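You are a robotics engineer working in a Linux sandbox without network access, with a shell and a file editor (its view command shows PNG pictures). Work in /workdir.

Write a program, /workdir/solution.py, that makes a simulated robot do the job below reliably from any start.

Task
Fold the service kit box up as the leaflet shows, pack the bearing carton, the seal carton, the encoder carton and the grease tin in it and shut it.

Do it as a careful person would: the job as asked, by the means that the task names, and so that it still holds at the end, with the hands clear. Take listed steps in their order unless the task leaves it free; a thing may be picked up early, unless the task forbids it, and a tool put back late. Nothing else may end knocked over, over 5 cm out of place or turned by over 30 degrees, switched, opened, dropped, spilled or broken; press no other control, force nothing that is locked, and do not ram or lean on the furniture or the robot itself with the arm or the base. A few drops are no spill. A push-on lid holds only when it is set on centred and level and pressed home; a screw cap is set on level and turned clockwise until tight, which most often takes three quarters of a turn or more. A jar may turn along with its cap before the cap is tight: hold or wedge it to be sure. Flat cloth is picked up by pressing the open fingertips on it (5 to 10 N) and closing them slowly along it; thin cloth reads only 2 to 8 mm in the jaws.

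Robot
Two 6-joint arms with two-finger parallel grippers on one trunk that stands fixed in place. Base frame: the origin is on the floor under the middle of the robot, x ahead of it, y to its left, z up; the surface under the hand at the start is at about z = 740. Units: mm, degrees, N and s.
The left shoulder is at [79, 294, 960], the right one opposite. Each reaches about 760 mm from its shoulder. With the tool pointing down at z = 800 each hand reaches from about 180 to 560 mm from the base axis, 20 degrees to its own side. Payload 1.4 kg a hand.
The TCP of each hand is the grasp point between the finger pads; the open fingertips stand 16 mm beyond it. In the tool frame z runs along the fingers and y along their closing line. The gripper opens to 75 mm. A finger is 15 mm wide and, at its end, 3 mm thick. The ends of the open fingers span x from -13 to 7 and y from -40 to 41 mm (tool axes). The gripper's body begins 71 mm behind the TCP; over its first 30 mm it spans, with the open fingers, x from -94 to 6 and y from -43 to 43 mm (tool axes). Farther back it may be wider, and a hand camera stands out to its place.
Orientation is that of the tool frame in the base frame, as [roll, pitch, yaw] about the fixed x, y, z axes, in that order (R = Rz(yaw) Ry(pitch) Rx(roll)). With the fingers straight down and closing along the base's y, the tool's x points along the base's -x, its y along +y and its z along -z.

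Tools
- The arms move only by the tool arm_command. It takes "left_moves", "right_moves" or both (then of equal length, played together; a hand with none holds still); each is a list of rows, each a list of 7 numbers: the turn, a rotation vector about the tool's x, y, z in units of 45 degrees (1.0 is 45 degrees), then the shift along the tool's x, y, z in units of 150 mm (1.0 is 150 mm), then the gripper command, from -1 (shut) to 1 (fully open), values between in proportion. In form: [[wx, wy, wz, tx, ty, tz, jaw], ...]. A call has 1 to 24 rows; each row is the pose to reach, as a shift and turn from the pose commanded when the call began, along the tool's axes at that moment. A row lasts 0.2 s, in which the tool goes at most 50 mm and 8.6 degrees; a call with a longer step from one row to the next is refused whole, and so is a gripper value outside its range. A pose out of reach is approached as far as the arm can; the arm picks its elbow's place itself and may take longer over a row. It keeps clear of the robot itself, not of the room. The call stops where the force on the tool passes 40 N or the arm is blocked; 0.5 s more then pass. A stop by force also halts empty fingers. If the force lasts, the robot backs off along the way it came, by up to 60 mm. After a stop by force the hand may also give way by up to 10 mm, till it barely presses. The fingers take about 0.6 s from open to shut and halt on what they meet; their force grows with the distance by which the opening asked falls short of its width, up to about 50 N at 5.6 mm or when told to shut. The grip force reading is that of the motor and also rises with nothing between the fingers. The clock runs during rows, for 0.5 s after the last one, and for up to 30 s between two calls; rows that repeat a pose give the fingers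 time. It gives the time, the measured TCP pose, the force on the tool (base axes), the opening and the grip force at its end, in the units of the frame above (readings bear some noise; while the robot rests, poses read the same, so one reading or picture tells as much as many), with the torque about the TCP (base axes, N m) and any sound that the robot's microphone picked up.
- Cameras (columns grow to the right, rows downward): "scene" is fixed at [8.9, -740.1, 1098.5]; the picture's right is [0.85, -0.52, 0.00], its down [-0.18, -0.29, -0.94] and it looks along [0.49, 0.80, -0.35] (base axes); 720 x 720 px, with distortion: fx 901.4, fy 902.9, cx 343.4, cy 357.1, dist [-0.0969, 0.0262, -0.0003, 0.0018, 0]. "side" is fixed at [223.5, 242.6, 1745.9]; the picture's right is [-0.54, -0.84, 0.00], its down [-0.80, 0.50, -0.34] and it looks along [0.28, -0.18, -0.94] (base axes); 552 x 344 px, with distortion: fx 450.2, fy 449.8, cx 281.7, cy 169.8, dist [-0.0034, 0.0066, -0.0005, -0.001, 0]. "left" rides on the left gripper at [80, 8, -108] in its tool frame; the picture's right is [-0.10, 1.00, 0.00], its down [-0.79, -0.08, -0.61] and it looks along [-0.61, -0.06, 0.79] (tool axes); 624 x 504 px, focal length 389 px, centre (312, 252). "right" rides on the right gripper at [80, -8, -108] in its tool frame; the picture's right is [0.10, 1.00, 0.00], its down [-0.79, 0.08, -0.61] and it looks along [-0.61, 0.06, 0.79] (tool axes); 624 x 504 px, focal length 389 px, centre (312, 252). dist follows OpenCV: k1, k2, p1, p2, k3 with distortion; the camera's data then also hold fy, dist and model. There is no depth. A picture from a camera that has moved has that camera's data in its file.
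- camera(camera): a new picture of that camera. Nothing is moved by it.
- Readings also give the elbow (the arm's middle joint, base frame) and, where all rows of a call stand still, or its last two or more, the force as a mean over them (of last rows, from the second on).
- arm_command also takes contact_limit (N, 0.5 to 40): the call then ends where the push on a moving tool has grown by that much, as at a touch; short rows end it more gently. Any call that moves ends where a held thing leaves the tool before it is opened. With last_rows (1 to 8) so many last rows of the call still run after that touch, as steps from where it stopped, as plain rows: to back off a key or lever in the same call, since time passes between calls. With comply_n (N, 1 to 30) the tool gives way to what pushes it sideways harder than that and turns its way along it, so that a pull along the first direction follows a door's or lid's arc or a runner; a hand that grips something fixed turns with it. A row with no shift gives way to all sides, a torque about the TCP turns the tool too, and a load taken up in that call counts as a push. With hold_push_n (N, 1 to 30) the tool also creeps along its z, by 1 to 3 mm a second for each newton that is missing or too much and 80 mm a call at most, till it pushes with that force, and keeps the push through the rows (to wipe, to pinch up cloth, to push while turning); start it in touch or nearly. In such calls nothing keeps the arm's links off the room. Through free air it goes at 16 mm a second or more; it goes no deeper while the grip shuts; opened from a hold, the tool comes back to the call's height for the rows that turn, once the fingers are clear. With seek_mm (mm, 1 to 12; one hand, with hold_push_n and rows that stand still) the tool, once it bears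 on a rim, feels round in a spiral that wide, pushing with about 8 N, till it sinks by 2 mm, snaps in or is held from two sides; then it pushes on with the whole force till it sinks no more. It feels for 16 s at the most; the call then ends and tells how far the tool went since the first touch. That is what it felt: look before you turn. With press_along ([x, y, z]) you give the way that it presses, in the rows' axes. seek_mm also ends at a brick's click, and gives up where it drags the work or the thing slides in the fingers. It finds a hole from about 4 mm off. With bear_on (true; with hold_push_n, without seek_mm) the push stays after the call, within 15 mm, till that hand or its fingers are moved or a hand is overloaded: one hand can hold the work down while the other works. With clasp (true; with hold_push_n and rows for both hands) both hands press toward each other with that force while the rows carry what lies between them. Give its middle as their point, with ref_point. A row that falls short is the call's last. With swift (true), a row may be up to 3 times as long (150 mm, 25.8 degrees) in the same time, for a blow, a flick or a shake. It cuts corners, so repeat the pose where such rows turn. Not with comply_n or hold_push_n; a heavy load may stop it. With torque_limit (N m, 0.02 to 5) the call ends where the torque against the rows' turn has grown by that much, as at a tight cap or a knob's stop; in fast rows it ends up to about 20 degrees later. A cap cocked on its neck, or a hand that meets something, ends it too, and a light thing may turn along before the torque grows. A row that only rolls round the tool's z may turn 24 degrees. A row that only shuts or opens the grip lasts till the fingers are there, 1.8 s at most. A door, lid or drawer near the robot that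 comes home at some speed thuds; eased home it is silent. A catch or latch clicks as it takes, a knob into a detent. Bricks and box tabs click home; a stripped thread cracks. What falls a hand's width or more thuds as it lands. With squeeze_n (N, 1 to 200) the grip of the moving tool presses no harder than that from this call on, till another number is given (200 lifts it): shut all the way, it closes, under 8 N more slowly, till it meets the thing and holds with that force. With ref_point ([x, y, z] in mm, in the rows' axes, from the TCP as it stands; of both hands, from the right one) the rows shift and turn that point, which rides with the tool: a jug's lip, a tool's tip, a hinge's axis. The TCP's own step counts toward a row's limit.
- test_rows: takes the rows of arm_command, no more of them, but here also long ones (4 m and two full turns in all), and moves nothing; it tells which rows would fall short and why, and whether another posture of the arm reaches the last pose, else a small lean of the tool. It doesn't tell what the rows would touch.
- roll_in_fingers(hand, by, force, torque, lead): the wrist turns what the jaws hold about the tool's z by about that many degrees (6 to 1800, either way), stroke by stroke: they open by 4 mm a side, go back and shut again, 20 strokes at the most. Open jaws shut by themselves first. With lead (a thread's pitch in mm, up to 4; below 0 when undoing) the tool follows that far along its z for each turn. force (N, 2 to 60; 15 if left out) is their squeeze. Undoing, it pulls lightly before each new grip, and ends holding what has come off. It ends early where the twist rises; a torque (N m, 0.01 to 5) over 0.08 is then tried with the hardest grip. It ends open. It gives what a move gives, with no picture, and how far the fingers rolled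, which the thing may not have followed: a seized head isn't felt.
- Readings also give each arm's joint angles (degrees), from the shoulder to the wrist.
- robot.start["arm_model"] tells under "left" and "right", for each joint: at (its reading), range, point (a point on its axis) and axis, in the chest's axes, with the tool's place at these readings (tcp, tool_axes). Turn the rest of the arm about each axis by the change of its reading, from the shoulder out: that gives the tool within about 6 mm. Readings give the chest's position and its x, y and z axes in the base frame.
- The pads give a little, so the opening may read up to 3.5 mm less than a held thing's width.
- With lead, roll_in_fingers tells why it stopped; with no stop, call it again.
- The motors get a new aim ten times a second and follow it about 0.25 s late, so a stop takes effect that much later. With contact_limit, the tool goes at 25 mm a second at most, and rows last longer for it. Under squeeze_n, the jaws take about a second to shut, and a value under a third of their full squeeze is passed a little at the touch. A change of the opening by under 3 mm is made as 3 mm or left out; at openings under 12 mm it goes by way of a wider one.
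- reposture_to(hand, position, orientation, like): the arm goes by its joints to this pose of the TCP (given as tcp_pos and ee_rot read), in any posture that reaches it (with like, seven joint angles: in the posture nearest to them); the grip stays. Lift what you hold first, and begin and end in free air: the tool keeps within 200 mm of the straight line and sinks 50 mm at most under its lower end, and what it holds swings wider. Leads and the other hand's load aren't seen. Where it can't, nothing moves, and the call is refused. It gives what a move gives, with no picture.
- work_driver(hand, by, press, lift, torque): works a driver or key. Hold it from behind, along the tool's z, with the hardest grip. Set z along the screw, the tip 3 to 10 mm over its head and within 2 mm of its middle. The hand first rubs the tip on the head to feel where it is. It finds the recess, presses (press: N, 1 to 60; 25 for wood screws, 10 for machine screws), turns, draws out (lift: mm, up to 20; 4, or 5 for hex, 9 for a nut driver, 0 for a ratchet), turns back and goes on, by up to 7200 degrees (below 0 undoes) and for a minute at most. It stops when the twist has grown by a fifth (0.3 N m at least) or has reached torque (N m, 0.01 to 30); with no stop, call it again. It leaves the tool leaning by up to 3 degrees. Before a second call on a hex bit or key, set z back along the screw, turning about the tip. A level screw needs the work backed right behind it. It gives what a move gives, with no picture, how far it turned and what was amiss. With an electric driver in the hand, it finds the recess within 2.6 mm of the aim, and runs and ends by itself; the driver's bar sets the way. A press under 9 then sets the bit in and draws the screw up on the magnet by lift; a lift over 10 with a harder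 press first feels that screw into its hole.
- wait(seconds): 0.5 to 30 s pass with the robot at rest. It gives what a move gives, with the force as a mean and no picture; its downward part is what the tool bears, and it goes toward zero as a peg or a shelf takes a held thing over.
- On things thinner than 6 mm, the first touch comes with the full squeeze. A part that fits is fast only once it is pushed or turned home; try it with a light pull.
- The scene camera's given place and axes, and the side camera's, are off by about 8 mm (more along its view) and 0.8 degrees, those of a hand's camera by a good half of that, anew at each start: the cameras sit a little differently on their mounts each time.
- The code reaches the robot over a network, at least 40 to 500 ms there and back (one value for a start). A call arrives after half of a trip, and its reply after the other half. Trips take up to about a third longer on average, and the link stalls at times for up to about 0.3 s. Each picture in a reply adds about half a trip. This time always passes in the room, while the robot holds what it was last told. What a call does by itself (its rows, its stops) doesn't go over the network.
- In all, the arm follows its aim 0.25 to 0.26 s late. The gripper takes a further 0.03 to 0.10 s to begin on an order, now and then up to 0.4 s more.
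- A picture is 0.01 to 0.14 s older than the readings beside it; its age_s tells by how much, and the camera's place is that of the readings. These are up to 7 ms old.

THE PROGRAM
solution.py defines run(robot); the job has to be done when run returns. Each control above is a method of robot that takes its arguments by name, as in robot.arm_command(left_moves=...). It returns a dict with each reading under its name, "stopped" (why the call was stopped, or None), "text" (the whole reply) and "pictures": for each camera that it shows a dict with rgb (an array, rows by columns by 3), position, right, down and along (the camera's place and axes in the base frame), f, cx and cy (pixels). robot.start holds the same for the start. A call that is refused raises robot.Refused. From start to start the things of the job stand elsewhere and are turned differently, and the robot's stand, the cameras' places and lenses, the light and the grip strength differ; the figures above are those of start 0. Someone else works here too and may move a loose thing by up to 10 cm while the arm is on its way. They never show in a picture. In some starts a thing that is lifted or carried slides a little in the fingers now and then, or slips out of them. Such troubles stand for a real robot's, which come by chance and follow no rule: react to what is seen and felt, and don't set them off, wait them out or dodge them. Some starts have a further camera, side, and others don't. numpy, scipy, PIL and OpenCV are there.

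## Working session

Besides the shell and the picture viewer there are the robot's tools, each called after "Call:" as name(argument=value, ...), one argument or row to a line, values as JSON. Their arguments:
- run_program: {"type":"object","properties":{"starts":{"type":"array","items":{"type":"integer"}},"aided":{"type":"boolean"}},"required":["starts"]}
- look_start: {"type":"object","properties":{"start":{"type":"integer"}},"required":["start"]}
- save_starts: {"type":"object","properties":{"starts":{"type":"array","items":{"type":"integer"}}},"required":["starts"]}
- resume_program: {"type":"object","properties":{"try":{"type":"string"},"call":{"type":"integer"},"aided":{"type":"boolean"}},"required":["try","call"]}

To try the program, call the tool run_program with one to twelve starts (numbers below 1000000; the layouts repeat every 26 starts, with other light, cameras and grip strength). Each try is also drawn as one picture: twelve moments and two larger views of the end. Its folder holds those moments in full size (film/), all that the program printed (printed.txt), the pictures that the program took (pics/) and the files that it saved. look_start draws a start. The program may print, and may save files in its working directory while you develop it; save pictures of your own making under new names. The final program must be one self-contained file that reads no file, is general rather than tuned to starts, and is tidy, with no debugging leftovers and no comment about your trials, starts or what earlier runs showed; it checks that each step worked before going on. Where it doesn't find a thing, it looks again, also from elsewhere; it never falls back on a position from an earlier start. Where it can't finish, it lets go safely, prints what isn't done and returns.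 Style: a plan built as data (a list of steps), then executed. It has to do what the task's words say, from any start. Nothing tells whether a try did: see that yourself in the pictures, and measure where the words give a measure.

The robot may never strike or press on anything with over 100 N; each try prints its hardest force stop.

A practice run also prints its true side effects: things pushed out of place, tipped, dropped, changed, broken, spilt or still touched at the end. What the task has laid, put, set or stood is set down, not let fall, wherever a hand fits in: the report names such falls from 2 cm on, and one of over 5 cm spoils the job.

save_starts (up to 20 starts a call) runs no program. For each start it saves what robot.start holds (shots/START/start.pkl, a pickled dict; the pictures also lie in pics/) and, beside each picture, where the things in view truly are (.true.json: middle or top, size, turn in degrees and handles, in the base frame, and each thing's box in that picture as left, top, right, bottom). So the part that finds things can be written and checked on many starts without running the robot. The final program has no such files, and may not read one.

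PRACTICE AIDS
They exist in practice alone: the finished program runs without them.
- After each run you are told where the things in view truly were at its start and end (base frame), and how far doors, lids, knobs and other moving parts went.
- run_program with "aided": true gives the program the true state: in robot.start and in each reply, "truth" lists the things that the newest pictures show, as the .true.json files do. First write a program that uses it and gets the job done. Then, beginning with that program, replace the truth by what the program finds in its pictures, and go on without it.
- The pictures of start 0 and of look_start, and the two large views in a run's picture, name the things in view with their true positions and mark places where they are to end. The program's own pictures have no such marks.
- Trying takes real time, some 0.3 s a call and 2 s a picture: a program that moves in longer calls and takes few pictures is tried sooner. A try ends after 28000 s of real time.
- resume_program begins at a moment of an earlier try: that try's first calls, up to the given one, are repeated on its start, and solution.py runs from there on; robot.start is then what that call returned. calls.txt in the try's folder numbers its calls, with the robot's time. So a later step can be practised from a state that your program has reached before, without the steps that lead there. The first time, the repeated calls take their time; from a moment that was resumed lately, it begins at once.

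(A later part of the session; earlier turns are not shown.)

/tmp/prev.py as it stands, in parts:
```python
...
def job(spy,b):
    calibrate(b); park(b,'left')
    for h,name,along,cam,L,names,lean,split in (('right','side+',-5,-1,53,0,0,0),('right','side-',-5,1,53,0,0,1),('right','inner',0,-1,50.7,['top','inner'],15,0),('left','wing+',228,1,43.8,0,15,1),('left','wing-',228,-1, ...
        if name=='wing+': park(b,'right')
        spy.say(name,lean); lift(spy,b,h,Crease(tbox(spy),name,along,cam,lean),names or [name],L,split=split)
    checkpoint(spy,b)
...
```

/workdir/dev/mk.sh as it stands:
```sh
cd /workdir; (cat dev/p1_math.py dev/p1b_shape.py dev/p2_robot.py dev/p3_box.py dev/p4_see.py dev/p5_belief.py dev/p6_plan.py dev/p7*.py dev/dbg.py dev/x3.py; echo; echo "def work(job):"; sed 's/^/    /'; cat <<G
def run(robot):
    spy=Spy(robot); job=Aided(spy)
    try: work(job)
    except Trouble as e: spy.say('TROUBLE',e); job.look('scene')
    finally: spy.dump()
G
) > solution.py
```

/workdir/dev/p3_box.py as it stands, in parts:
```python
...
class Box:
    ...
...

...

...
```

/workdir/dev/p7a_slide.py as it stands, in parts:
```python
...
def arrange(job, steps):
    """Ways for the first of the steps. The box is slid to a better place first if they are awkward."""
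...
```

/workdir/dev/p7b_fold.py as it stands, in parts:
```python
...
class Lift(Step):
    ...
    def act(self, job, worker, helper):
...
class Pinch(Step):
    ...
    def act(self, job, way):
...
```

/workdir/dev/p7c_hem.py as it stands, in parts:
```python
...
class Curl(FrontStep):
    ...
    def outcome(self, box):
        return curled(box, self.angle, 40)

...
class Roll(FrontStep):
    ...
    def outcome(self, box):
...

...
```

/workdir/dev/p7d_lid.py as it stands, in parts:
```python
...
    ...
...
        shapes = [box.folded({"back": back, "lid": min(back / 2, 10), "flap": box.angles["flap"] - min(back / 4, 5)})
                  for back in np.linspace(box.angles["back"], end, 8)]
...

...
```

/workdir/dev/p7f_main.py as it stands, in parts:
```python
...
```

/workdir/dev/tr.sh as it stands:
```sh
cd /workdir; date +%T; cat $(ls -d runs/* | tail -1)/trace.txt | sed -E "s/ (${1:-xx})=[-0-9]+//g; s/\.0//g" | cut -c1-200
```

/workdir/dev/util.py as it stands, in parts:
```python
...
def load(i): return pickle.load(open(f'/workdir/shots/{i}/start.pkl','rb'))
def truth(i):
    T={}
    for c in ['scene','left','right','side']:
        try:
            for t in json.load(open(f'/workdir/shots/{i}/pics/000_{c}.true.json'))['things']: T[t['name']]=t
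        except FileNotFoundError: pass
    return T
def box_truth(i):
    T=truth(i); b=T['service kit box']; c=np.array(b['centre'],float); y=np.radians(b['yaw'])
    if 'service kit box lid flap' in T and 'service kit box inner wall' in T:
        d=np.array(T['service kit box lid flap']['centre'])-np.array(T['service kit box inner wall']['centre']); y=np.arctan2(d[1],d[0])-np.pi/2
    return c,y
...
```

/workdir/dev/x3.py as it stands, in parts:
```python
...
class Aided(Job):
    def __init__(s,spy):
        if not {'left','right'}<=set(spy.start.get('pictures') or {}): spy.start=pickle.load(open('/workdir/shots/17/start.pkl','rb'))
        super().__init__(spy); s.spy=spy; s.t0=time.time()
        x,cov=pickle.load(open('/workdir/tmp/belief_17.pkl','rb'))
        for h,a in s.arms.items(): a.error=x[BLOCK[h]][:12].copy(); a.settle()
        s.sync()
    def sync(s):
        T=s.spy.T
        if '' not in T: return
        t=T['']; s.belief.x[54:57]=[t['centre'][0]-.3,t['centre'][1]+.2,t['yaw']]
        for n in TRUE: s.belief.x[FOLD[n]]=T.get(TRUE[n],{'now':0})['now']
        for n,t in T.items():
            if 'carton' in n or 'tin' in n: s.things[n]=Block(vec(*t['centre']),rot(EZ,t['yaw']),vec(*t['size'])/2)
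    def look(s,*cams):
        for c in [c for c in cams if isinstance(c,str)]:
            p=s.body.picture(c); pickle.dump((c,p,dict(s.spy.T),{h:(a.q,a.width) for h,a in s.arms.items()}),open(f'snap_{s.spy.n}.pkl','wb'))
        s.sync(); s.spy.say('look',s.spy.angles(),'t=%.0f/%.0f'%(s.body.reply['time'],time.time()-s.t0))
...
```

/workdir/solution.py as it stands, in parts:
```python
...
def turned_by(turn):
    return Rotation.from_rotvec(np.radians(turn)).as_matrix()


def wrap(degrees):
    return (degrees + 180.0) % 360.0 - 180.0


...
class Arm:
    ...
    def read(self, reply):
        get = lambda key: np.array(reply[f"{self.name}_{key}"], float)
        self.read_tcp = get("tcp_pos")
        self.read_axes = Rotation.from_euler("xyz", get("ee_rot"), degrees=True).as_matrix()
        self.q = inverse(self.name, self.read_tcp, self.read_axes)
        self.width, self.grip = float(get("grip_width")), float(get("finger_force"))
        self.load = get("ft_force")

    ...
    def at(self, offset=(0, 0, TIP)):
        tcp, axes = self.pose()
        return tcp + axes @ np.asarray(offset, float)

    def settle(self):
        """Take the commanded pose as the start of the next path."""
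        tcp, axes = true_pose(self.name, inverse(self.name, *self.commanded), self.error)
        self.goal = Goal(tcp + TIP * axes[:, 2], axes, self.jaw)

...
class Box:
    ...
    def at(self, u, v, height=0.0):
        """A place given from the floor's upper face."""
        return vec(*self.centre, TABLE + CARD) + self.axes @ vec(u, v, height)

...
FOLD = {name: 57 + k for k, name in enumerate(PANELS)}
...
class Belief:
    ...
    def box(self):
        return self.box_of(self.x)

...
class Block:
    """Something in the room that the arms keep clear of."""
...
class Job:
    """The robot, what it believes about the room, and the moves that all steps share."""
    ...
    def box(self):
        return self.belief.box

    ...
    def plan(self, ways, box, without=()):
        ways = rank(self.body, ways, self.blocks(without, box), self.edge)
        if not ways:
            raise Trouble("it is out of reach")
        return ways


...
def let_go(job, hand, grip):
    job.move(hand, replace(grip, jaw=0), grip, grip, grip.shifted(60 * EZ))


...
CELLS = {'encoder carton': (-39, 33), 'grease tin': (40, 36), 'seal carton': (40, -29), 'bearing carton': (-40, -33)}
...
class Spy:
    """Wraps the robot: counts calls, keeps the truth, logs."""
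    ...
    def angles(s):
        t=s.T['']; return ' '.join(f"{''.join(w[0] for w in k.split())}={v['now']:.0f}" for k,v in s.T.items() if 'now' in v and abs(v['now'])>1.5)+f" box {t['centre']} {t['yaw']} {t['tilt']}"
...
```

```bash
            normal, lever = crease.ray(wall + 90), np.interp(wall, (28, 78), (36, self.BACKING))
            path.append(goal(crease.point + lever * crease.ray(wall) - 1.5 * normal, 0.14 * (wall - 28) * normal, wall))
        return path

    def closing(self, box, crease):
        """The outer fingertip stays where it backs the front wall. The hand rolls about it
        and the jaws close, so that the inner one takes the inner wall round."""
        outer, path = crease.point + self.BACKING * EZ + 2.5 * crease.out, []
        for curl in (36, 55, 75, 95, 115, 135, 155, 172):
            inner = curled(box, 88, curl).on("inner", crease.stance[0], -ROLL_V - self.LEVER, -1.5)
            span = inner - outer
            press = max(crease_moment("top", 0.8 * curl - 28) / 33, crease_moment("inner", curl - 88) / self.LEVER) * crease.ray(178 + curl)
            backing = (270 - np.cross(inner - crease.point, press) @ crease.axis) / self.BACKING
            width, roll = np.linalg.norm(span), min(-math.degrees(math.atan2(span[2], -span @ crease.out)), 0)
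            path.append(Goal(outer, crease.axes(roll), width - 2, crease.outer_tip(width),
                             press - backing * crease.out, np.cross(span, press) / 1000))
        return path

    def latching(self, box, crease, jaw, press=0.0):
        """The hand leans over till its body bears on the wall's top."""
        axes, tips, heel = Crease(box, "front", *crease.stance[:2], self.LEAN).axes(0), vec(-5, 0, TIP), vec(-94, 0, -71)
        lever = axes @ (heel - tips)
        return Goal(crease.point + (WALL + 3 - lever[2]) * EZ - 3.5 * crease.out, axes, jaw, tips,
                    -press * EZ, np.cross(lever, -press * EZ) / 1000)

    def touched(self):
        return FRONT_PANELS

    def outcome(self, box):
        return box.folded({**dict.fromkeys(FRONT_PANELS, 90), "top": 80, "inner": 100})

    def workers(self, job, box):
        ways = []
        for camera, lean, hand in product((1, -1), (-20, -8, 8, 20, 32), HANDS):
            crease = Crease(box, "front", -40 * camera, camera, lean)
            up, close = self.raising(crease), self.closing(box, crease)
            goals = [up[0].shifted(25 * EZ + 30 * crease.out), up[0], up[-1], close[3], close[-1],
                     self.latching(box, crease, 10, 30), wall_grip(crease, self.outcome(box), 40).shifted(60 * EZ)]
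            ways.append(Way(hand, goals, abs(lean) / 60, crease))
        return ways

    def act(self, job, worker, helper):
        hand, down = worker.hand, pin(job, helper)
        job.approach(worker)
        box, crease = job.box, worker.detail.on(job.box)
        start, *path = self.raising(crease)
        shift = job.aim(hand, start)
        for goal in path:
            shift = shift + 0.6 * braced(job, hand, [goal], shift, down, step=20)
            job.note("", hand, crease)
        job.ck()
        for goal in self.closing(box, crease):
            shift = shift + 0.5 * braced(job, hand, [goal], shift, down, step=15, hold=1, squeeze_n=45) * LEVEL
            job.note("w%.0f" % goal.jaw, hand, crease)
        job.ck()
        leant = self.latching(box, crease, 14).shifted(shift + 6 * EZ)
        job.follow({hand: [goal.slack(jaw=14).shifted(shift), leant], helper.hand: [down]})
        job.note("leant", hand, crease)
        job.move(hand, replace(leant, jaw=0), hold=5, squeeze_n=9)
        job.body.sounds.clear()
        for press in (10, 20, 26, 30, 34):
            job.move(hand, self.latching(box, crease, 0, press).shifted(shift * LEVEL), hold=2)
            job.note("p%d" % press, hand, crease)
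            if job.body.sounds.count("click") > 1:
                break
        free = self.latching(box, crease, 40).shifted(shift)
        job.move(hand, replace(free, jaw=0), free, free, worker.goals[-1])
        unpin(job, helper.hand, down)
        job.look(hand)
EOF
cat > dev/p7d_lid.py <<'EOF'


# ------------------------------------------------------------------ the lid

class LidStep(Step):
    """The helping hand holds the box by a wall, at its front."""

    def touched(self):
        return family("back")

    def helpers(self, job, box):
        return hold_ways(box, {"front": (-40, 0, 40), "side+": (-48,), "side-": (-48,)})

    def rank_helpers(self, job, ways, box):
        return job.plan(ways, box, FRONT_PANELS)

    def act(self, job, worker, helper):
        grip = hold(job, helper)
        job.move(helper.hand, replace(grip, force=-12 * EZ))
        job.approach(worker)
        self.work(job, worker)
        release(job, helper.hand, grip)
        job.look(helper.hand, folds={"back": (0, 60)})


class Peel(LidStep):
    """Take the lid off the table by its flap."""

    @staticmethod
    def path(box, crease, end):
        shapes = [box.folded({"back": back, "lid": min(back / 2, 10), "flap": box.angles["flap"] - min(back / 4, 5)})
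                  for back in np.linspace(box.angles["back"], end, 8)]
        return [wall_grip(crease, shape, 0) for shape in shapes]

    @staticmethod
    def drawn_back(goal, by):
        return goal.shifted(-by * goal.axes[:, 2], jaw=36)

    def workers(self, job, box):
        ways = []
        for (hand, crease, cost), end in product(stances(box, "flap", (-25, 0, 25)), (55, 48, 42)):
            path = self.path(box, crease, end)
            goals = [self.drawn_back(path[0], 55), self.drawn_back(path[0], 0), path[-1], self.drawn_back(path[2], 55)]
            ways.append(Way(hand, goals, cost + (55 - end) / 8, (crease, end)))
        return ways

    def work(self, job, way):
        hand, path = way.hand, self.path(job.box, *way.detail)
        shift = job.aim(hand, self.drawn_back(path[0], 35))
        job.move(hand, path[0].shifted(shift, jaw=36), step=20)
        job.move(hand, path[0].shifted(shift), hold=3, squeeze_n=20)
        job.move(hand, *path)
        job.aim(hand, path[-1], 3)
        job.move(hand, *path[:1:-1], *(self.drawn_back(path[2], by) for by in (0, 0, 55)))


# The lid's way: the back wall's angle and the lid's, how far along the lid the leading fingertip is,
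# the hand's roll, its opening and its push. At the end the other finger stands behind the back wall.
LID_WAY = np.array([(8, 0, 125, -70, 0, 0), (20, 2, 124, -70, 0, 0.5), (32, 6, 120, -70, 0, 1), (50, 9, 100, -66, 0, 1.5),
                    (75, 10, 78, -58, 0, 2), (91, 14, 62, -48, 0, 2.5), (90, 30, 60, -42, OPEN, 2.5), (90, 45, 60, -38, OPEN, 3),
                    (90, 68, 60, -38, OPEN, 3.5), (90, 90, 60, -34, OPEN, 6)])
FLEX = 0.4  # mm that a fingertip yields to each newton without the readings showing it


def lid_slope(box):
    return box.angles["back"] + box.angles["lid"]


def lid_goal(box, crease, slope):
    """The leading fingertip on the lid's outer face, when the lid has turned this far in all."""
    back, lid, along, roll, jaw, push = (np.interp(slope, LID_WAY[:, :2].sum(1), column) for column in LID_WAY.T)
    crease, shape = crease.on(box), box.folded({"back": back, "lid": lid})
    off = np.interp(slope, (8, 22, 38, 140, 150), (17, 11, 4, 3.5, 1.5))
    point = shape.on("lid", crease.stance[0], LID_V + along, FLEX * push - off)
    return Goal(point, crease.axes(roll), jaw, vec(0, crease.camera * jaw / 2, TIP), push * crease.ray(slope + 90))


def push_ways(box, end):
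    ways = []
    for hand, crease, _ in stances(box, "back", (-30, 0, 30), (-40, -25, -10, 10, 25, 40)):
        goals = [lid_goal(box, crease, slope) for slope in np.linspace(lid_slope(box), end, 5)]
        behind = goals[0].slack().shifted(85 * crease.out)
        ways.append(Way(hand, [behind] + goals, (abs(crease.lean) + abs(crease.stance[0])) / 60, crease))
    return ways


def push_lid(job, way, begin, end, shifts):
    for slope in [s for s in (30, 50, 70, 88, 104, 120, 135, 144, 150, 155) if begin + 3 < s <= end]:
        job.track({way.hand: lid_goal(job.box, way.detail, slope)}, shifts, step=20)
        job.note("  slope %.0f" % slope, shifts[way.hand].round(), job.arms[way.hand].load.round(), job.spy.angles())


def get_under_lid(job, way):
    first = lid_goal(job.box, way.detail, lid_slope(job.box))
    job.move(way.hand, first.shifted(job.aim(way.hand, first.slack().shifted(85 * way.detail.out), 2) - 3 * EZ))


class Raise(LidStep):
    """Push the lid up till the back wall stands, which sets its crease."""

    def workers(self, job, box):
        return push_ways(box, 104)

    def rank_helpers(self, job, ways, box):
        return job.plan(ways, box.folded({"back": 90, "lid": 18}), FRONT_PANELS)

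    def work(self, job, way):
        get_under_lid(job, way)
        push_lid(job, way, lid_slope(job.box), 104, {way.hand: np.zeros(3)})
        back = [lid_goal(job.box, way.detail, slope).slack() for slope in (85, 70, 55, 40)]
        job.move(way.hand, *back, back[-1].shifted(70 * way.detail.out))


class Shut(Step):
    """One hand pushes the lid over. The other one first keeps the box from sliding, then steers the flap in."""
    LEAN, TUCK = 54.0, 155.0

    def done(self, job):
        return lid_slope(job.box) > 172 and job.box.angles["flap"] > 72

    def touched(self):
        return family("back")

    def from_front(self, box, v, height, push=0.0):
        """The open hand leans so far that its fingers' sloping edges stand upright."""
        return Goal(box.at(0, v, height), tool_axes(box.yaw - 90, self.LEAN), OPEN, vec(-1, 0, TIP), push * box.axes[:, 1])

    def on_flap(self, box, slope, flap, push):
        """The fingertips on the flap's outer face, near its edge."""
        shape = box.folded({"back": 90, "lid": slope - 90, "flap": flap})
        _, v, height = (shape.on("flap", 0, FLAP_V + 35, -CARD / 2) - box.at(0, 0)) @ box.axes
        return self.from_front(box, v, max(height, 60), push)

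    def workers(self, job, box):
        return push_ways(box, self.TUCK)

    def helpers(self, job, box):
        goals = [self.from_front(box, v, height) for v, height in ((-118, 36), (-83, 36), (-64, 68))]
        return [Way(hand, goals) for hand in HANDS]

    def rank_helpers(self, job, ways, box):
        return job.plan(ways, box, family("back"))

    def act(self, job, worker, helper):
        front, rear, shifts = helper.hand, worker.hand, {worker.hand: np.zeros(3)}
        job.approach(helper)
        ahead, stop = -job.box.axes[:, 1], self.from_front(job.box, -HALF_V - CARD / 2, 36)
        job.move(front, stop.shifted(job.aim(front, stop.shifted(10 * ahead)) - ahead), step=8)
        job.approach(worker)
        get_under_lid(job, worker)
        push_lid(job, worker, lid_slope(job.box), 135, shifts)
        job.ck()
        job.look(front)
        box = job.box
        beside = self.on_flap(box, self.TUCK, box.angles["flap"], 0).shifted(20 * ahead)
        job.move(front, job.arms[front].goal.shifted(30 * ahead), beside.shifted(15 * ahead))
        push_lid(job, worker, 135, self.TUCK, shifts)
        shifts[front] = job.aim(front, beside)
        for slope, flap, push in ((155, 76, 1), (155, 90, 2), (156, 104, 3), (160, 103, 3), (164, 101, 3), (168, 98, 3), (171, 96, 2)):
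            on_lid, on_flap = lid_goal(box, worker.detail, slope), self.on_flap(box, slope, flap, push)
            job.track({front: on_flap, rear: replace(on_lid, force=on_lid.force + 0.5 * push * ahead)}, shifts, 0.5, step=10)
            job.note("  tuck", slope, flap, [shifts[h].round() for h in (front, rear)], job.spy.angles())
        free = on_flap.slack().shifted(shifts[front])
        job.follow({front: [free, free.shifted(40 * ahead + 10 * EZ)], rear: [on_lid.shifted(shifts[rear])]}, step=12)
        home = lid_goal(box, worker.detail, 180).shifted(shifts[rear])
        job.move(rear, home, step=12, hold=3)
        job.move(rear, home.slack(), home.slack().shifted(70 * EZ - 30 * ahead))
        job.look(front)
EOF
cat > dev/p7e_pack.py <<'EOF'


# ------------------------------------------------------------------ packing

CELLS = {"encoder carton": (-39, 33), "grease tin": (40, 36), "seal carton": (40, -29), "bearing carton": (-40, -33)}
CARRY_LEANS = (-20, 0, 15, 30, 40, 48)


class Pack(Step):
    """Put a thing down in its corner of the box."""

    def done(self, job):
        return job.box.holds(job.things[self.name].centre)

    def outcome(self, box):
        return box

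    def grasp(self, thing, turn, lean):
        """The jaws across the thing, their lowest corner just over what it stands on."""
        foot = thing.centre - (thing.half[2] - 4) * EZ
        return Goal(foot, tool_axes(heading(thing.axes[:, 0]) + turn, lean), OPEN, tip_point(lean))

    def pickers(self, job):
        thing, ways, round_ = job.things[self.name], [], "tin" in self.name
        for turn, lean, hand in product(range(0, 360, 15), CARRY_LEANS, HANDS):
            width, askew = 2 * thing.half[int((turn + 45) % 180 < 90)], 0 if round_ else abs(wrap(4 * turn)) / 4
            if width < 55 and askew < 20:
                down = self.grasp(thing, turn, lean)
                ways.append(Way(hand, [down.shifted(85 * EZ), down], abs(lean - 5) / 60 + askew / 10, (turn, lean, width)))
        return ways

    def workers(self, job, box):
        ways = []
        for facing, lean, hand in product(range(0, 360, 90), CARRY_LEANS, HANDS):
            down = Goal(box.at(*CELLS[self.name], 4), tool_axes(box.yaw + facing, lean), 60, tip_point(lean))
            ways.append(Way(hand, [down.shifted(85 * EZ), down], 0.5 * ("encoder" in self.name and facing % 180 > 0), (facing, lean)))
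        return ways

    def choose(self, job, box):
        picks, places = job.plan(self.pickers(job), job.box, [self.name]), job.plan(self.workers(job, box), box, CELLS)
        pairs = [(a, b) for a, b in product(picks, places) if a.hand == b.hand and a.detail[1] == b.detail[1]]
        if not pairs:
            raise Trouble("it cannot be both taken and set down")
        pick, place = min(pairs, key=lambda pair: pair[0].cost + pair[1].cost)
        return replace(pick, cost=0.0), place

    def act(self, job, pick, place):
        hand, arm, (turn, lean, width), cell = pick.hand, job.arms[pick.hand], pick.detail, CELLS[self.name]
        job.travel(hand, pick.goals[0])
        job.look(hand)
        down = self.grasp(job.things[self.name], turn, lean)
        down = down.shifted(job.aim(hand, down.shifted(24 * EZ)))
        job.move(hand, down, step=15)
        job.move(hand, replace(down, jaw=0), hold=3, squeeze_n=25)
        job.note("  gripped", arm.width, width, arm.at(down.offset).round(), arm.load.round(1))
        job.held[hand] = self.name
        job.move(hand, down.shifted(85 * EZ, jaw=0), carrying=True)
        job.travel(hand, replace(place.goals[0], jaw=0))
        job.look(hand)
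        down = replace(place.goals[1], point=job.box.at(*cell, 4), jaw=0)
        down = down.shifted(job.aim(hand, down.shifted(60 * EZ)))
        job.move(hand, down.shifted(10 * EZ), replace(down, force=-5 * EZ), step=15, carrying=True)
        job.note("  set", arm.width, (arm.at(down.offset) - job.box.at(*cell, 4)).round(), arm.load.round(1))
        job.held[hand] = None
        job.move(hand, replace(down, jaw=width + 12), hold=2)
        job.move(hand, down.shifted(85 * EZ, jaw=width + 12))
        job.look(hand)
        job.note("  at", ((job.things[self.name].centre - job.box.at(0, 0)) @ job.box.axes).round())
EOF
cat > dev/p7f_main.py <<'EOF'


# ----------------------------------------------------------------- the plan

ATTEMPTS = 3


def make_plan(box):
    near, far = "-+" if cosd(box.yaw) > 0 else "+-"
    plan = []
    for mark in (far, near) if box.centre[0] < 400 else (near, far):
        plan += [Lift("side" + mark, 35, STARTED), Fold("side" + mark, 80, 70, limit=145)]
    plan += [Twist(f"{end} ear{mark}", 91, 82) for end in ("front", "back") for mark in (near, far)]
    plan += [Curl("front", 25, 16), Roll("inner", 100, 90)]
    for name, angle, least in (("wing" + far, 92, 85), ("wing" + near, 92, 85), ("flap", 66, 56)):
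        plan += [Pinch(name, 35, STARTED), Fold(name, angle, least)]
    plan += [Peel("back", 15, 9), Raise("back", 35, 27)]
    plan += [Pack(name) for name in CELLS]
    return plan + [Shut("lid", 90)]


def carry_out(job, plan):
    """Do the steps in their order. Returns those that are left undone."""
    for k, step in enumerate(plan):
        for _ in range(ATTEMPTS):
            if step.done(job):
                break
            try:
                step.act(job, *arrange(job, plan[k:]))
            except Trouble as trouble:
                print(f"{step}: {trouble}")
                job.note("TROUBLE", step, trouble)
                job.let_go()
        if not step.done(job):
            return plan[k:]
        job.ck()
    return []
EOF
python3 - <<'EOF'
import re
p='/workdir/dev/p3_box.py'; s=open(p).read()
s=s.replace('''    def frames(self):
        out =''','''    def toward(self, other, share):
        return replace(self, centre=self.centre + (other.centre - self.centre) * share, yaw=self.yaw + (other.yaw - self.yaw) * share)

    def distance(self, other):
        """About how far its ends have to go."""
        return np.linalg.norm(other.centre - self.centre) + 3 * abs(wrap(other.yaw - self.yaw))

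    def holds(self, point):
        return bool((np.abs((point - self.at(0, 0)) @ self.axes)[:2] < (HALF_U - 12, HALF_V - 12)).all())

    def outline(self):
        """Points along the edges of all panels."""
        return np.concatenate([EDGE_PLACE[EDGE_PANEL == k][::3] @ r.T + t for k, (r, t) in enumerate(list(self.frames().values())[1:])])

    def frames(self):
        out =''')
s=s.replace('''PANELS = make_panels()
''','''PANELS = make_panels()


def edge_samples(spacing=5.0):
    """Points along the panels' edges: panel index, place, direction."""
    rows = []
    for k, p in enumerate(PANELS.values()):
        for a, b in zip(p.outline, np.roll(p.outline, -1, 0)):
            count = int(np.linalg.norm(b - a) / spacing)
            rows += [(k, a + (b - a) * (i + 0.5) / count, unit(b - a)) for i in range(count)]
    return [np.array(column) for column in zip(*rows)]


EDGE_PANEL, EDGE_PLACE, EDGE_ALONG = edge_samples()
''')
open(p,'w').write(s)
p='/workdir/dev/p4_see.py'; s=open(p).read()
a=s.index('def edge_samples'); b=s.index('def placed')
s=s[:a]+s[b:]; open(p,'w').write(s)
p='/workdir/dev/p5_belief.py'; s=open(p).read()
s=s.replace('''    def loosen(''','''    def expect_place(self, box, doubt):
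        self.assume(BLOCK["place"], (*box.centre, box.yaw), (doubt, doubt, doubt / 3))

    def loosen(''')
open(p,'w').write(s)
p='/workdir/dev/p6_plan.py'; s=open(p).read()
s=s.replace('''part[:, 2] - box.yaw)[:, None, None]''','''part[:, 2] - box.yaw)[:, None, None]''')
open(p,'w').write(s)
EOF
grep -n "leaflet" -r shots/17/pics/000_scene.true.json | head -3; python3 - <<'EOF'
import sys; sys.path.insert(0,'/workdir/dev'); import util
for i in (0,17):
    T=util.truth(i); print([k for k in T if 'service' not in k]); print(T['service kit box'])
EOF
cat tmp/bev.py
```

```text
['bearing carton', 'seal carton', 'encoder carton', 'grease tin']
{'name': 'service kit box', 'centre': [486.0, -14.0, 741.0], 'size': [183.0, 163.0, 3.0], 'yaw': -12.0, 'tilt': 0, 'foot_top_z': [740.0, 743.0], 'box': [269, 126, 361, 216]}
['bearing carton', 'seal carton', 'encoder carton', 'grease tin']
{'name': 'service kit box', 'centre': [391.0, -77.0, 741.0], 'size': [183.0, 163.0, 3.0], 'yaw': 0.0, 'tilt': 0, 'foot_top_z': [740.0, 743.0], 'box': [225, 171, 300, 248]}
from d import *
import glob
def bev(v,cam=None,S=4):
    cam=cam or v.camera
    X,Y=np.meshgrid(np.arange(900,100,-S),np.arange(700,-700,-S),indexing='ij')
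    P=np.dstack([X,Y,0*X+740.]); px=cam.project(P)
    return v.sample(v.rgb,px)*(v.shows(px)&(cam.depth(P)>50))[...,None]
out=[]
for i in range(26):
    s=util.load(i); T=util.truth(i)
    c='side' if 'side' in s['pictures'] else 'scene'
    im=np.clip(bev(View(c,s['pictures'][c],{})),0,255).astype(np.uint8)[...,::-1].copy()
    cv2.putText(im,f'{i} {c}',(5,18),0,0.6,(0,255,255),2)
    for x in (200,300,400,500,600): cv2.line(im,(170,(900-x)//4),(180,(900-x)//4),(0,0,255),1)
    L=T.get('box leaflet'); print(i,L and (L['centre'],L['size'],L['yaw']),[T[k]['centre']+[T[k]['yaw']] for k in T if k=='service kit box'])
    out.append(im)
out+= [0*im]*4
cv2.imwrite('s.png',np.vstack([np.hstack(out[k:k+5]) for k in range(0,30,5)]))
```

```bash
cd /workdir; python3 - <<'EOF'
p='/workdir/dev/x3.py'; s=open(p).read()
s=s.replace("def look(s,*cams):","def look(s,*cams,folds=None):")
s=s.replace("        s.sync()\n    def sync","        s.sync(); s.edge=215\n    def sync")
s=s.replace("t['yaw']]\n","s.belief.x[56]+wrap(2*(t['yaw']-s.belief.x[56]))/2]\n")
open(p,'w').write(s)
EOF
cat > dev/fake.py <<'EOF'
"""A kinematic stand-in for the robot, to check planning without a try."""
import sys,os,time,pickle,json,numpy as np
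sys.path.insert(0,'/workdir'); sys.path.insert(0,'/workdir/dev'); i=int(sys.argv[1]); os.makedirs(f'/workdir/tmp/f{i}',exist_ok=True); os.chdir(f'/workdir/tmp/f{i}')
import solution as S, util
from scipy.spatial.transform import Rotation as Ro
class Fake:
    Refused=ValueError
    def __init__(s,i):
        s.start=util.load(i); s.start['truth']=list(util.truth(i).values()); s.r={k:v for k,v in s.start.items() if k not in('pictures','truth')}; s.r.update(text='',stopped=None)
    def arm_command(s,left_moves=None,right_moves=None,**k):
        for h,m in (('left',left_moves),('right',right_moves)):
            if m:
                R=Ro.from_euler('xyz',s.r[h+'_ee_rot'],degrees=True).as_matrix(); x=np.array(m[-1])
                s.r[h+'_tcp_pos']=s.r[h+'_tcp_pos']+R@x[3:6]*150; s.r[h+'_ee_rot']=Ro.from_matrix(R@S.turned_by(x[:3]*45)).as_euler('xyz',degrees=True); s.r[h+'_grip_width']=max((x[6]+1)*37.5,58*(k.get('squeeze_n')==5))
                n=len(m)
        s.r['time']+=.2*n+.5; return dict(s.r)
    def camera(s,camera): return dict(s.r,pictures={camera:s.start['pictures'][camera]})
S.Job.miss=lambda s,h,g:np.zeros(3)
spy=S.Spy(Fake(i)); job=S.Aided(spy)
for a in job.arms.values(): a.error=np.zeros(12); a.settle()
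job.belief.x[56]=np.degrees(util.box_truth(i)[1])
if os.path.exists('/workdir/tmp/rooms.pkl'):
    job.edge,extra=pickle.load(open('/workdir/tmp/rooms.pkl','rb'))[i]; job.things.update({k:S.Block(*v) for k,v in extra.items()})
def setbox(b):
    for n,a in b.angles.items(): job.belief.x[S.FOLD[n]]=a
def look(*c,folds=None):
    if folds: setbox(cur.outcome(job.box))
job.look=look; job.ck=lambda:None; job.sync=lambda:None
t=time.time(); plan=S.make_plan(job.box); out=[]
for k,cur in enumerate(plan):
    t1=time.time(); b0=job.box
    try:
        ways=S.arrange(job,plan[k:]); b=job.box
        tag=f"{'[%.0f,%.0f,%.0f] '%(*b.centre,b.yaw) if b.distance(b0)>1 else ''}{type(cur).__name__[:2]}{cur.name[0]}{cur.name[-1] if cur.name[-1] in '+-' else ''}:{sum(w.cost for w in ways):.1f}"
        out.append(tag); cur.act(job,*ways)
    except S.Trouble as e:
        out.append(f'**{cur}: {e}**'); job.held={}; job.let_go()
    setbox(cur.outcome(job.box))
    if isinstance(cur,S.Pack): job.things[cur.name].centre=job.box.at(*S.CELLS[cur.name],9)
    if job.box.distance(b0)>1:
        for n in S.CELLS:
            if b0.holds(job.things[n].centre): job.things[n].centre=job.box.at(*S.CELLS[n],9)
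c,y=util.box_truth(i)
print(i,'(%.0f,%.0f,%.0f) edge %.0f:'%(c[0],c[1],np.degrees(y),job.edge),' '.join(out),'| %.0f s, sim %.0f'%(time.time()-t,job.body.reply['time']))
EOF
echo "carry_out(job,make_plan(job.box))" > tmp/body.txt; bash dev/mk.sh < tmp/body.txt; OMP_NUM_THREADS=1 python3 dev/fake.py 17
```

```text
17 (391,-77,-0) edge 215: [380,-40,-45] Lis+:3.3 Fos+:0.2 [380,-120,-15] Lis-:5.6 Fos-:0.3 Twf-:2.1 Twf+:2.1 Twb-:2.2 [330,-40,-15] Twb+:2.3 Cuf:3.5 [380,-40,0] Roi:5.4 Piw+:1.4 Fow+:0.8 Piw-:1.2 Fow-:0.6 Pif:0.3 Fof:0.3 Peb:0.9 Rab:0.9 Pae:1.6 Pag:1.4 Pas:1.4 Pab:1.4 Shl:0.5 | 199 s, sim 474
```

Call:
run_program(
  starts=[17],
  aided=true,
)

```text
start 17: the program ran to its end; ended at 707 s after 363 calls; force stops 0; side effects: none; picture: runs/077_start17/film.png
truly, at the start (base frame, mm): service kit box middle [391.0, -77.0, 741.0], turned 0.0 degrees; bearing carton middle [302.0, -438.0, 748.0], turned 109.0 degrees; service kit box inside top [391.0, -75.0, 743.0], turned 0.0 degrees; seal carton middle [438.0, -441.0, 748.0], turned -105.0 degrees; encoder carton middle [551.0, 367.0, 749.0], turned 67.0 degrees; grease tin middle [265.0, 311.0, 749.0], turned 45.0 degrees; service kit box left back ear middle [273.0, 31.0, 741.0], turned to 0.0 degrees (shut 90.0, open 0.0); service kit box left lid wing middle [284.0, 138.0, 741.0], turned to 0.0 degrees (shut 90.0, open 0.0); service kit box back wall middle [391.0, 31.0, 741.0], turned to -0.0 degrees (shut 90.0, open 0.0); service kit box left side middle [272.0, -76.0, 741.0], turned to 0.0 degrees (shut 90.0, open 0.0); service kit box lid middle [391.0, 134.0, 741.0], turned to 0.0 degrees (shut 90.0, open 0.0); service kit box left front ear middle [272.0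, -184.0, 741.0], turned to -0.0 degrees (shut 90.0, open 0.0); service kit box front wall middle [390.0, -185.0, 741.0], turned to -0.0 degrees (shut 90.0, open 0.0); service kit box wall top middle [390.0, -215.0, 741.0], turned to -0.0 degrees (shut 90.0, open 0.0); service kit box inner wall middle [390.0, -244.0, 741.0], turned to -0.0 degrees (shut 90.0, open 0.0); service kit box lid flap middle [391.0, 233.0, 741.0], turned to 0.0 degrees (shut 90.0, open 0.0)
truly, at the end (base frame, mm): service kit box middle [368.0, -40.0, 741.0], turned -29.0 degrees; bearing carton middle [302.0, -438.0, 748.0], turned 109.0 degrees; service kit box inside top [368.0, -38.0, 743.0], turned -29.0 degrees; seal carton middle [438.0, -441.0, 748.0], turned -105.0 degrees; encoder carton middle [551.0, 367.0, 749.0], turned 67.0 degrees; grease tin middle [265.0, 311.0, 749.0], turned 45.0 degrees; service kit box inner wall middle [292.0, -175.0, 773.0], turned to 0.0 degrees (shut 90.0, open 0.0); service kit box left back ear middle [346.0, 62.0, 773.0], turned to 88.8 degrees (shut 90.0, open 0.0); service kit box wall top middle [301.0, -159.0, 750.0], turned to 46.3 degrees (shut 90.0, open 0.0); service kit box left side middle [283.0, 8.0, 768.0], turned to 78.1 degrees (shut 90.0, open 0.0); service kit box right back ear middle [466.0, -4.0, 774.0], turned to 88.7 degrees (shut 90.0, open 0.0); service kit box back wall middle [420.0, 55.0, 742.0], turned to 0.0 degrees (shut 90.0, open 0.0); service kit box front wall middle [315.0, -134.0, 744.0], turned to 5.8 degrees (shut 90.0, open 0.0); service kit box left front ear middle [270.0, -75.0, 773.0], turned to 88.6 degrees (shut 90.0, open 0.0); service kit box right side middle [453.0, -87.0, 767.0], turned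 to 76.7 degrees (shut 90.0, open 0.0); service kit box right front ear middle [389.0, -143.0, 774.0], turned to 87.6 degrees (shut 90.0, open 0.0)
truly, parts that move: service kit box left back ear turns from 90 (shut) to 0 (open) degrees: 0 at the start, -7.2 to 156.7 on the way, 88.8 at the end; service kit box left lid wing turns from 90 (shut) to 0 (open) degrees: 0 at the start, 0 to 0.4 on the way, 0.3 at the end; service kit box back wall turns from 90 (shut) to 0 (open) degrees: -0 at the start, -4.4 to 0.3 on the way, 0 at the end; service kit box left side turns from 90 (shut) to 0 (open) degrees: 0 at the start, 0 to 139.9 on the way, 78.1 at the end; service kit box lid turns from 90 (shut) to 0 (open) degrees: 0 at the start, -0.2 to 3.3 on the way, 0 at the end; service kit box left front ear turns from 90 (shut) to 0 (open) degrees: -0 at the start, -7.1 to 156.5 on the way, 88.6 at the end; service kit box front wall turns from 90 (shut) to 0 (open) degrees: -0 at the start, -1.2 to 15.2 on the way, 5.8 at the end; service kit box wall top turns from 90 (shut) to 0 (open) degrees: -0 at the start, -0.4 to 65.3 on the way, 46.3 at the end
```

```bash
cd /workdir; bash dev/tr.sh | cut -c1-170 | head -120
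```

```text
05:42:11
0 awkward lift side+ 5.1 to [380. -40.] -45
0 drag [('right', (50, -40), '0.1'), ('left', (0, 240), '0.1')]
3 look  box [391, -77, 741] 0 0 t=34/65
6 look  box [391, -77, 741] 0 0 t=39/68
8    [array([41., -1.,  3.]), array([-5., -1.,  2.])] [array([-8.,  1., 15.]), array([4., 1., 7.])]
9    [array([ 78., -11.,   1.]), array([-10.,   0.,   2.])] [array([-11.,   1.,  17.]), array([ 6., -0.,  7.])]
10    [array([ 94., -24.,   1.]), array([-10.,   4.,   2.])] [array([-10.,   4.,  18.]), array([ 5., -0.,  5.])]
11    [array([ 84., -25.,   3.]), array([-4.,  2.,  2.])] [array([-11.,   6.,  15.]), array([ 5., -1.,  4.])]
12    [array([ 82., -25.,   2.]), array([-1.,  1.,  1.])] [array([-5.,  4., 18.]), array([ 8., -0.,  5.])]
15 look  box [393, -78, 742] -7 0 t=51/77
15 == lift side+ [('right', (0, 1, 42), 4.8), ('left', (np.float64(-65), 55), 0.5)]
18 look  box [393, -78, 742] -7 0 t=59/83
21 look  box [393, -78, 741] -7 0 t=65/87
24    touch out (56,-1) in (-19,6) ph-5 w75 S0 [7, -2, 4] 39mm 8° | [-2, 1, 21]  [393, -78, 741] -7
25    up out (44,15) in (-30,10) ph5 w75 S0 [12, -4, -4] 74mm 16° | [-8, 0, 17] rs=18 [393, -78, 742] -7
26    up out (28,38) in (-44,18) ph16 w75 S0 [10, -5, 5] 92mm 18° | [-6, 1, 17] rs=51 [393, -78, 741] -7
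27    up out (28,38) in (-44,17) ph16 w75 S0 [9, -2, 3] 92mm 18° | [-6, -1, 16] rs=51 [393, -78, 741] -7
29 look rs=23 box [393, -78, 741] -7 0 t=76/95
33    touch out (47,3) in (-28,8) ph-4 w75 S0 [4, -1, 0] 14mm 3° | [0, 0, 19] rs=23 [393, -78, 741] -7
34    up out (32,19) in (-43,20) ph-1 w75 S1 [9, -3, 4] 71mm 15° | [-6, 1, 17] rs=45 [393, -78, 741] -7
35    up out (-4,22) in (-79,21) ph1 w75 S0 [5, 0, 2] 62mm 13° | [-6, 2, 16] rs=92 [393, -78, 741] -7
36    up out (-4,21) in (-79,21) ph1 w75 S0 [6, -1, 3] 62mm 13° | [-4, 0, 18] rs=92 [393, -78, 741] -7
38 look rs=48 box [393, -78, 741] -7 0 t=87/103
39 CHECKPOINT 39
39 == fold side+ [('right', (-55, 1, 0), 1)]
42 look rs=48 box [393, -78, 741] -7 0 t=94/107
46    stand out (44,0) in (-31,1) ph-0 w75 S0 [0, 0, 9] 29mm 2° | [0, 0, -1] rs=48 [393, -78, 741] -7
47    to 135 w22.2 out (-15,13) in (-32,-1) ph38 w21 S0 [1, -3, 17] 93mm 17° | [0, 1, -1] rs=129 [393, -78, 741] -7
49 look rs=67 box [393, -78, 741] -7 0 t=105/113
53    stand out (28,-0) in (-47,0) ph-0 w75 S0 [-1, -1, 10] 27mm 2° | [0, 0, 0] rs=67 [393, -78, 741] -7
54    to 140 w30.6 out (-24,18) in (-48,-1) ph38 w29 S2 [0, -2, 17] 90mm 17° | [0, 0, 0] rfe=-3 rs=136 rbe=-3 [393, -77, 741] -7
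56 look rs=73 box [393, -77, 742] -7 0 t=118/121
60    stand out (25,0) in (-50,0) ph-0 w75 S0 [3, 1, 10] 27mm 2° | [0, 0, -1] rs=73 [393, -77, 741] -7
61    to 145 w29.6 out (-26,18) in (-49,-0) ph38 w29 S2 [2, -3, 17] 91mm 17° | [0, 0, -2] rfe=-7 rs=138 rbe=-7 [393, -77, 741] -7
63 look rs=76 box [393, -77, 741] -7 0 t=130/128
63 CHECKPOINT 63
63 awkward lift side- 7.5 to [380. -80.] -30
63 slide right side+ (-35, 1, 42) 0.6
65 look rs=76 box [393, -77, 741] -7 0 t=164/171
76 look rs=75 box [376, -82, 742] -29 0 t=177/180
76 == lift side- [('left', (0, 1, 42), 4.8), ('right', (np.float64(15), -55), 1.3)]
78 look rs=75 box [376, -82, 742] -29 0 t=209/248
81 look rs=75 box [376, -82, 741] -29 0 t=216/252
84    touch out (54,-3) in (-21,5) ph-6 w75 S0 [0, 3, 7] 13mm 3° | [-2, 0, 21] rs=75 [376, -82, 741] -29
85    up out (-32,52) in (-105,69) ph-13 w75 S0 [-2, 2, 1] 5mm 1° | [9, -6, 22] rs=75 [376, -82, 741] -29
86    up out (-26,39) in (-101,37) ph2 w75 S0 [-8, 4, 2] 2mm 0° | [3, -2, 21] rs=75 [376, -82, 741] -29
87    up out (-27,39) in (-102,37) ph2 w75 S0 [-2, 1, 1] 3mm 0° | [4, -3, 21] rs=75 [376, -82, 741] -29
89 look rs=75 box [376, -82, 741] -29 0 t=227/261
93    touch out (59,-3) in (-15,3) ph-4 w75 S0 [-1, 0, 4] 21mm 5° | [0, 2, 19] rs=75 [376, -82, 741] -29
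94    up out (37,34) in (-38,29) ph3 w75 S0 [-9, 6, 2] 69mm 16° | [6, -3, 21] ls=43 rs=75 [376, -82, 741] -29
95    up out (6,49) in (-68,36) ph11 w75 S0 [-8, 5, 4] 34mm 9° | [5, -4, 22] ls=84 rs=75 [376, -82, 741] -29
96    up out (-5,47) in (-79,37) ph8 w75 S0 [-2, 1, 3] 24mm 6° | [5, -4, 23] ls=96 rs=75 [376, -82, 741] -29
98 look ls=47 rs=75 box [376, -82, 741] -29 0 t=238/269
99 CHECKPOINT 99
99 == fold side- [('right', (28, -1, 15), 0.2)]
102 look ls=47 rs=75 box [376, -82, 741] -29 0 t=247/272
105    stand out (45,1) in (-30,-0) ph1 w75 S0 [-1, -1, 10] 29mm 4° | [0, 0, -1] ls=47 rs=75 [376, -82, 741] -29
106    to 135 w21.1 out (-14,12) in (-31,0) ph37 w20 S1 [-4, 5, 12] 62mm 11° | [-1, 0, -1] ls=133 rs=75 [375, -82, 741] -29
108 look ls=69 rs=75 box [375, -82, 742] -29 0 t=257/278
111    stand out (29,0) in (-46,-1) ph1 w75 S0 [0, 0, 8] 28mm 4° | [0, 0, 0] ls=69 rs=75 [375, -82, 741] -29
112    to 140 w29.7 out (-22,18) in (-45,0) ph37 w29 S3 [-2, 5, 12] 62mm 11° | [-1, -1, -1] lbe=-6 ls=138 lfe=-6 rs=75 [374, -82, 741] -29
114 look ls=75 rs=75 box [374, -82, 741] -29 0 t=268/283
117    stand out (29,0) in (-46,-1) ph1 w75 S0 [-2, -1, 10] 29mm 5° | [0, 0, -2] ls=74 rs=75 [374, -82, 741] -29
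118    to 145 w27.4 out (-25,17) in (-46,1) ph37 w27 S5 [-2, 4, 11] 62mm 11° | [1, 0, -1] lbe=-7 ls=140 lfe=-7 rs=75 [375, -83, 741] -29
120 look ls=73 rs=75 box [375, -83, 741] -29 0 t=280/289
123    stand out (29,0) in (-46,-0) ph1 w75 S0 [1, 0, 9] 28mm 5° | [0, 0, 0] ls=73 rs=75 [375, -83, 741] -29
124    ! stopped in row 17 (right hand): the held thing left the tool; the commanded pose is now the measured one
125    to 145 w27.2 out (-26,15) in (-47,-1) ph37 w26 S2 [-4, 5, 15] 60mm 10° | [-1, 0, 0] lbe=-3 ls=136 lfe=-3 rs=75 [380, -84, 741] -28
127 look ls=79 rs=75 box [380, -84, 741] -27 0 t=292/296
127 CHECKPOINT 127
127 awkward twist front ear- 5.7 to [ 355. -120.] 0
127 slide right side- (35, -1, 15) 0.2
129 look ls=79 rs=75 box [380, -84, 741] -27 0 t=325/339
140 look ls=70 rs=75 box [361, -122, 741] 1 0 t=339/348
140 == twist front ear- [('right', ((-1, 0), 16, 0), 1.7), ('left', (45, np.float64(160)), 0.1)]
142 look ls=70 rs=75 box [361, -122, 741] 1 0 t=343/352
146 look ls=70 rs=75 box [361, -122, 741] 1 0 t=353/357
151   pinched 2.6
153   twisted 2.6 [-2.  2.  9.] ls=86 lfe=156 rs=75 box [361, -122, 741] 1 0
156 look ls=80 lfe=89 rs=75 box [361, -122, 742] 1 0 t=373/372
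157 CHECKPOINT 157
157 == twist front ear+ [('right', ((1, 15), 16, 0), 1.9), ('left', (0, np.float64(160)), 0.4)]
159 look ls=80 lfe=89 rs=75 box [361, -122, 742] 1 0 t=379/376
162 look ls=80 lfe=89 rs=75 box [361, -122, 742] 1 0 t=385/379
167   pinched 2.2
169   twisted 2.6 [-3.  0.  3.] ls=80 lfe=89 rfe=155 rs=91 box [361, -122, 742] 1 0
172 look ls=80 lfe=89 rfe=88 rs=77 box [361, -122, 742] 1 0 t=405/394
173 CHECKPOINT 173
173 awkward twist back ear- 5.1 to [355. -40.] -30
173 slide right side- (35, -1, 15) 0.2
176 look ls=79 lfe=89 rfe=88 rs=77 box [361, -122, 742] 1 0 t=440/432
187 look ls=69 lfe=89 rfe=88 rs=76 box [365, -39, 742] -29 0 t=455/441
187 == twist back ear- [('left', ((-1, 0), 8, 0), 1.5), ('right', (0, np.float64(-160)), 0.2)]
189 look ls=69 lfe=89 rfe=88 rs=76 box [365, -39, 742] -29 0 t=460/443
192 look ls=69 lfe=89 rfe=88 rs=76 box [365, -39, 742] -29 0 t=465/447
197   pinched 2.2
199   twisted 2.2 [1. 0. 2.] lbe=157 ls=79 lfe=89 rfe=88 rs=76 box [365, -39, 741] -29 0
202 look lbe=89 ls=78 lfe=89 rfe=88 rs=76 box [365, -39, 742] -29 0 t=484/459
203 CHECKPOINT 203
203 == twist back ear+ [('left', ((1, 15), 16, 0), 2.2), ('right', (45, np.float64(-160)), 0.4)]
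205 look lbe=89 ls=78 lfe=89 rfe=88 rs=76 box [365, -39, 742] -29 0 t=491/464
208 look lbe=89 ls=78 lfe=89 rfe=88 rs=76 box [365, -39, 742] -29 0 t=496/467
213   pinched 2.6
215   twisted 2.6 [-2.  2. -0.] lbe=89 ls=78 lfe=89 rfe=88 rs=92 rbe=156 box [367, -39, 742] -29 0
218 look lbe=89 ls=78 lfe=89 rfe=88 rs=77 rbe=89 box [367, -39, 742] -29 0 t=517/481
219 CHECKPOINT 219
219 == curl front [('right', (-15, 1, -8), 2.1), ('left', (-15, 20), 1.6)]
221 look lbe=89 ls=78 lfe=89 rfe=88 rs=77 rbe=89 box [367, -39, 742] -29 0 t=523/485
224 look lbe=89 ls=78 lfe=89 rfe=88 rs=77 rbe=89 box [367, -39, 741] -29 0 t=530/489
229     out (62,46) in (-11,32) ph10 w75 S0 [-2, 0, 0] 23mm 6° | [2, 4, 16] lbe=89 ls=78 lfe=89 rfe=88 rs=77 rbe=89 [367, -39, 741] -29
231 look lbe=89 ls=78 lfe=89 rfe=88 rs=77 rbe=89 box [367, -39, 741] -29 0 t=539/496
236     out (89,52) in (17,31) ph17 w75 S0 [-5, -11, 4] 46mm 10° | [-1, 3, 15] lbe=89 ls=78 lfe=89 fw=15 wt=19 iw=14 rfe=88 rs=77 rbe=89 [367, -39, 741] -29
238 look lbe=89 ls=78 lfe=89 wt=3 rfe=88 rs=77 rbe=89 box [367, -39, 741] -29 0 t=548/502
243     out (86,54) in (14,33) ph16 w75 S0 [-5, -10, 2] 44mm 10° | [0, 4, 16] lbe=89 ls=78 lfe=89 fw=14 wt=25 iw=14 rfe=88 rs=77 rbe=89 [367, -39, 741] -29
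245 look lbe=89 ls=78 lfe=89 wt=6 rfe=88 rs=77 rbe=89 box [367, -39, 741] -29 0 t=557/507
250     out (83,52) in (11,33) ph15 w75 S0 [-3, -7, 2] 42mm 9° | [1, 2, 16] lbe=89 ls=78 lfe=89 fw=12 wt=33 iw=14 rfe=88 rs=77 rbe=89 [367, -39, 741] -29
252 look lbe=89 ls=78 lfe=89 wt=11 rfe=88 rs=77 rbe=89 box [367, -39, 741] -29 0 t=566/513
257     out (76,51) in (3,33) ph14 w75 S0 [-4, -6, 2] 34mm 8° | [-1, 3, 14] lbe=89 ls=78 lfe=89 fw=10 wt=44 iw=14 rfe=88 rs=77 rbe=89 [367, -39, 741] -29
259 look lbe=89 ls=78 lfe=89 wt=18 rfe=88 rs=77 rbe=89 box [367, -39, 741] -29 0 t=576/519
```

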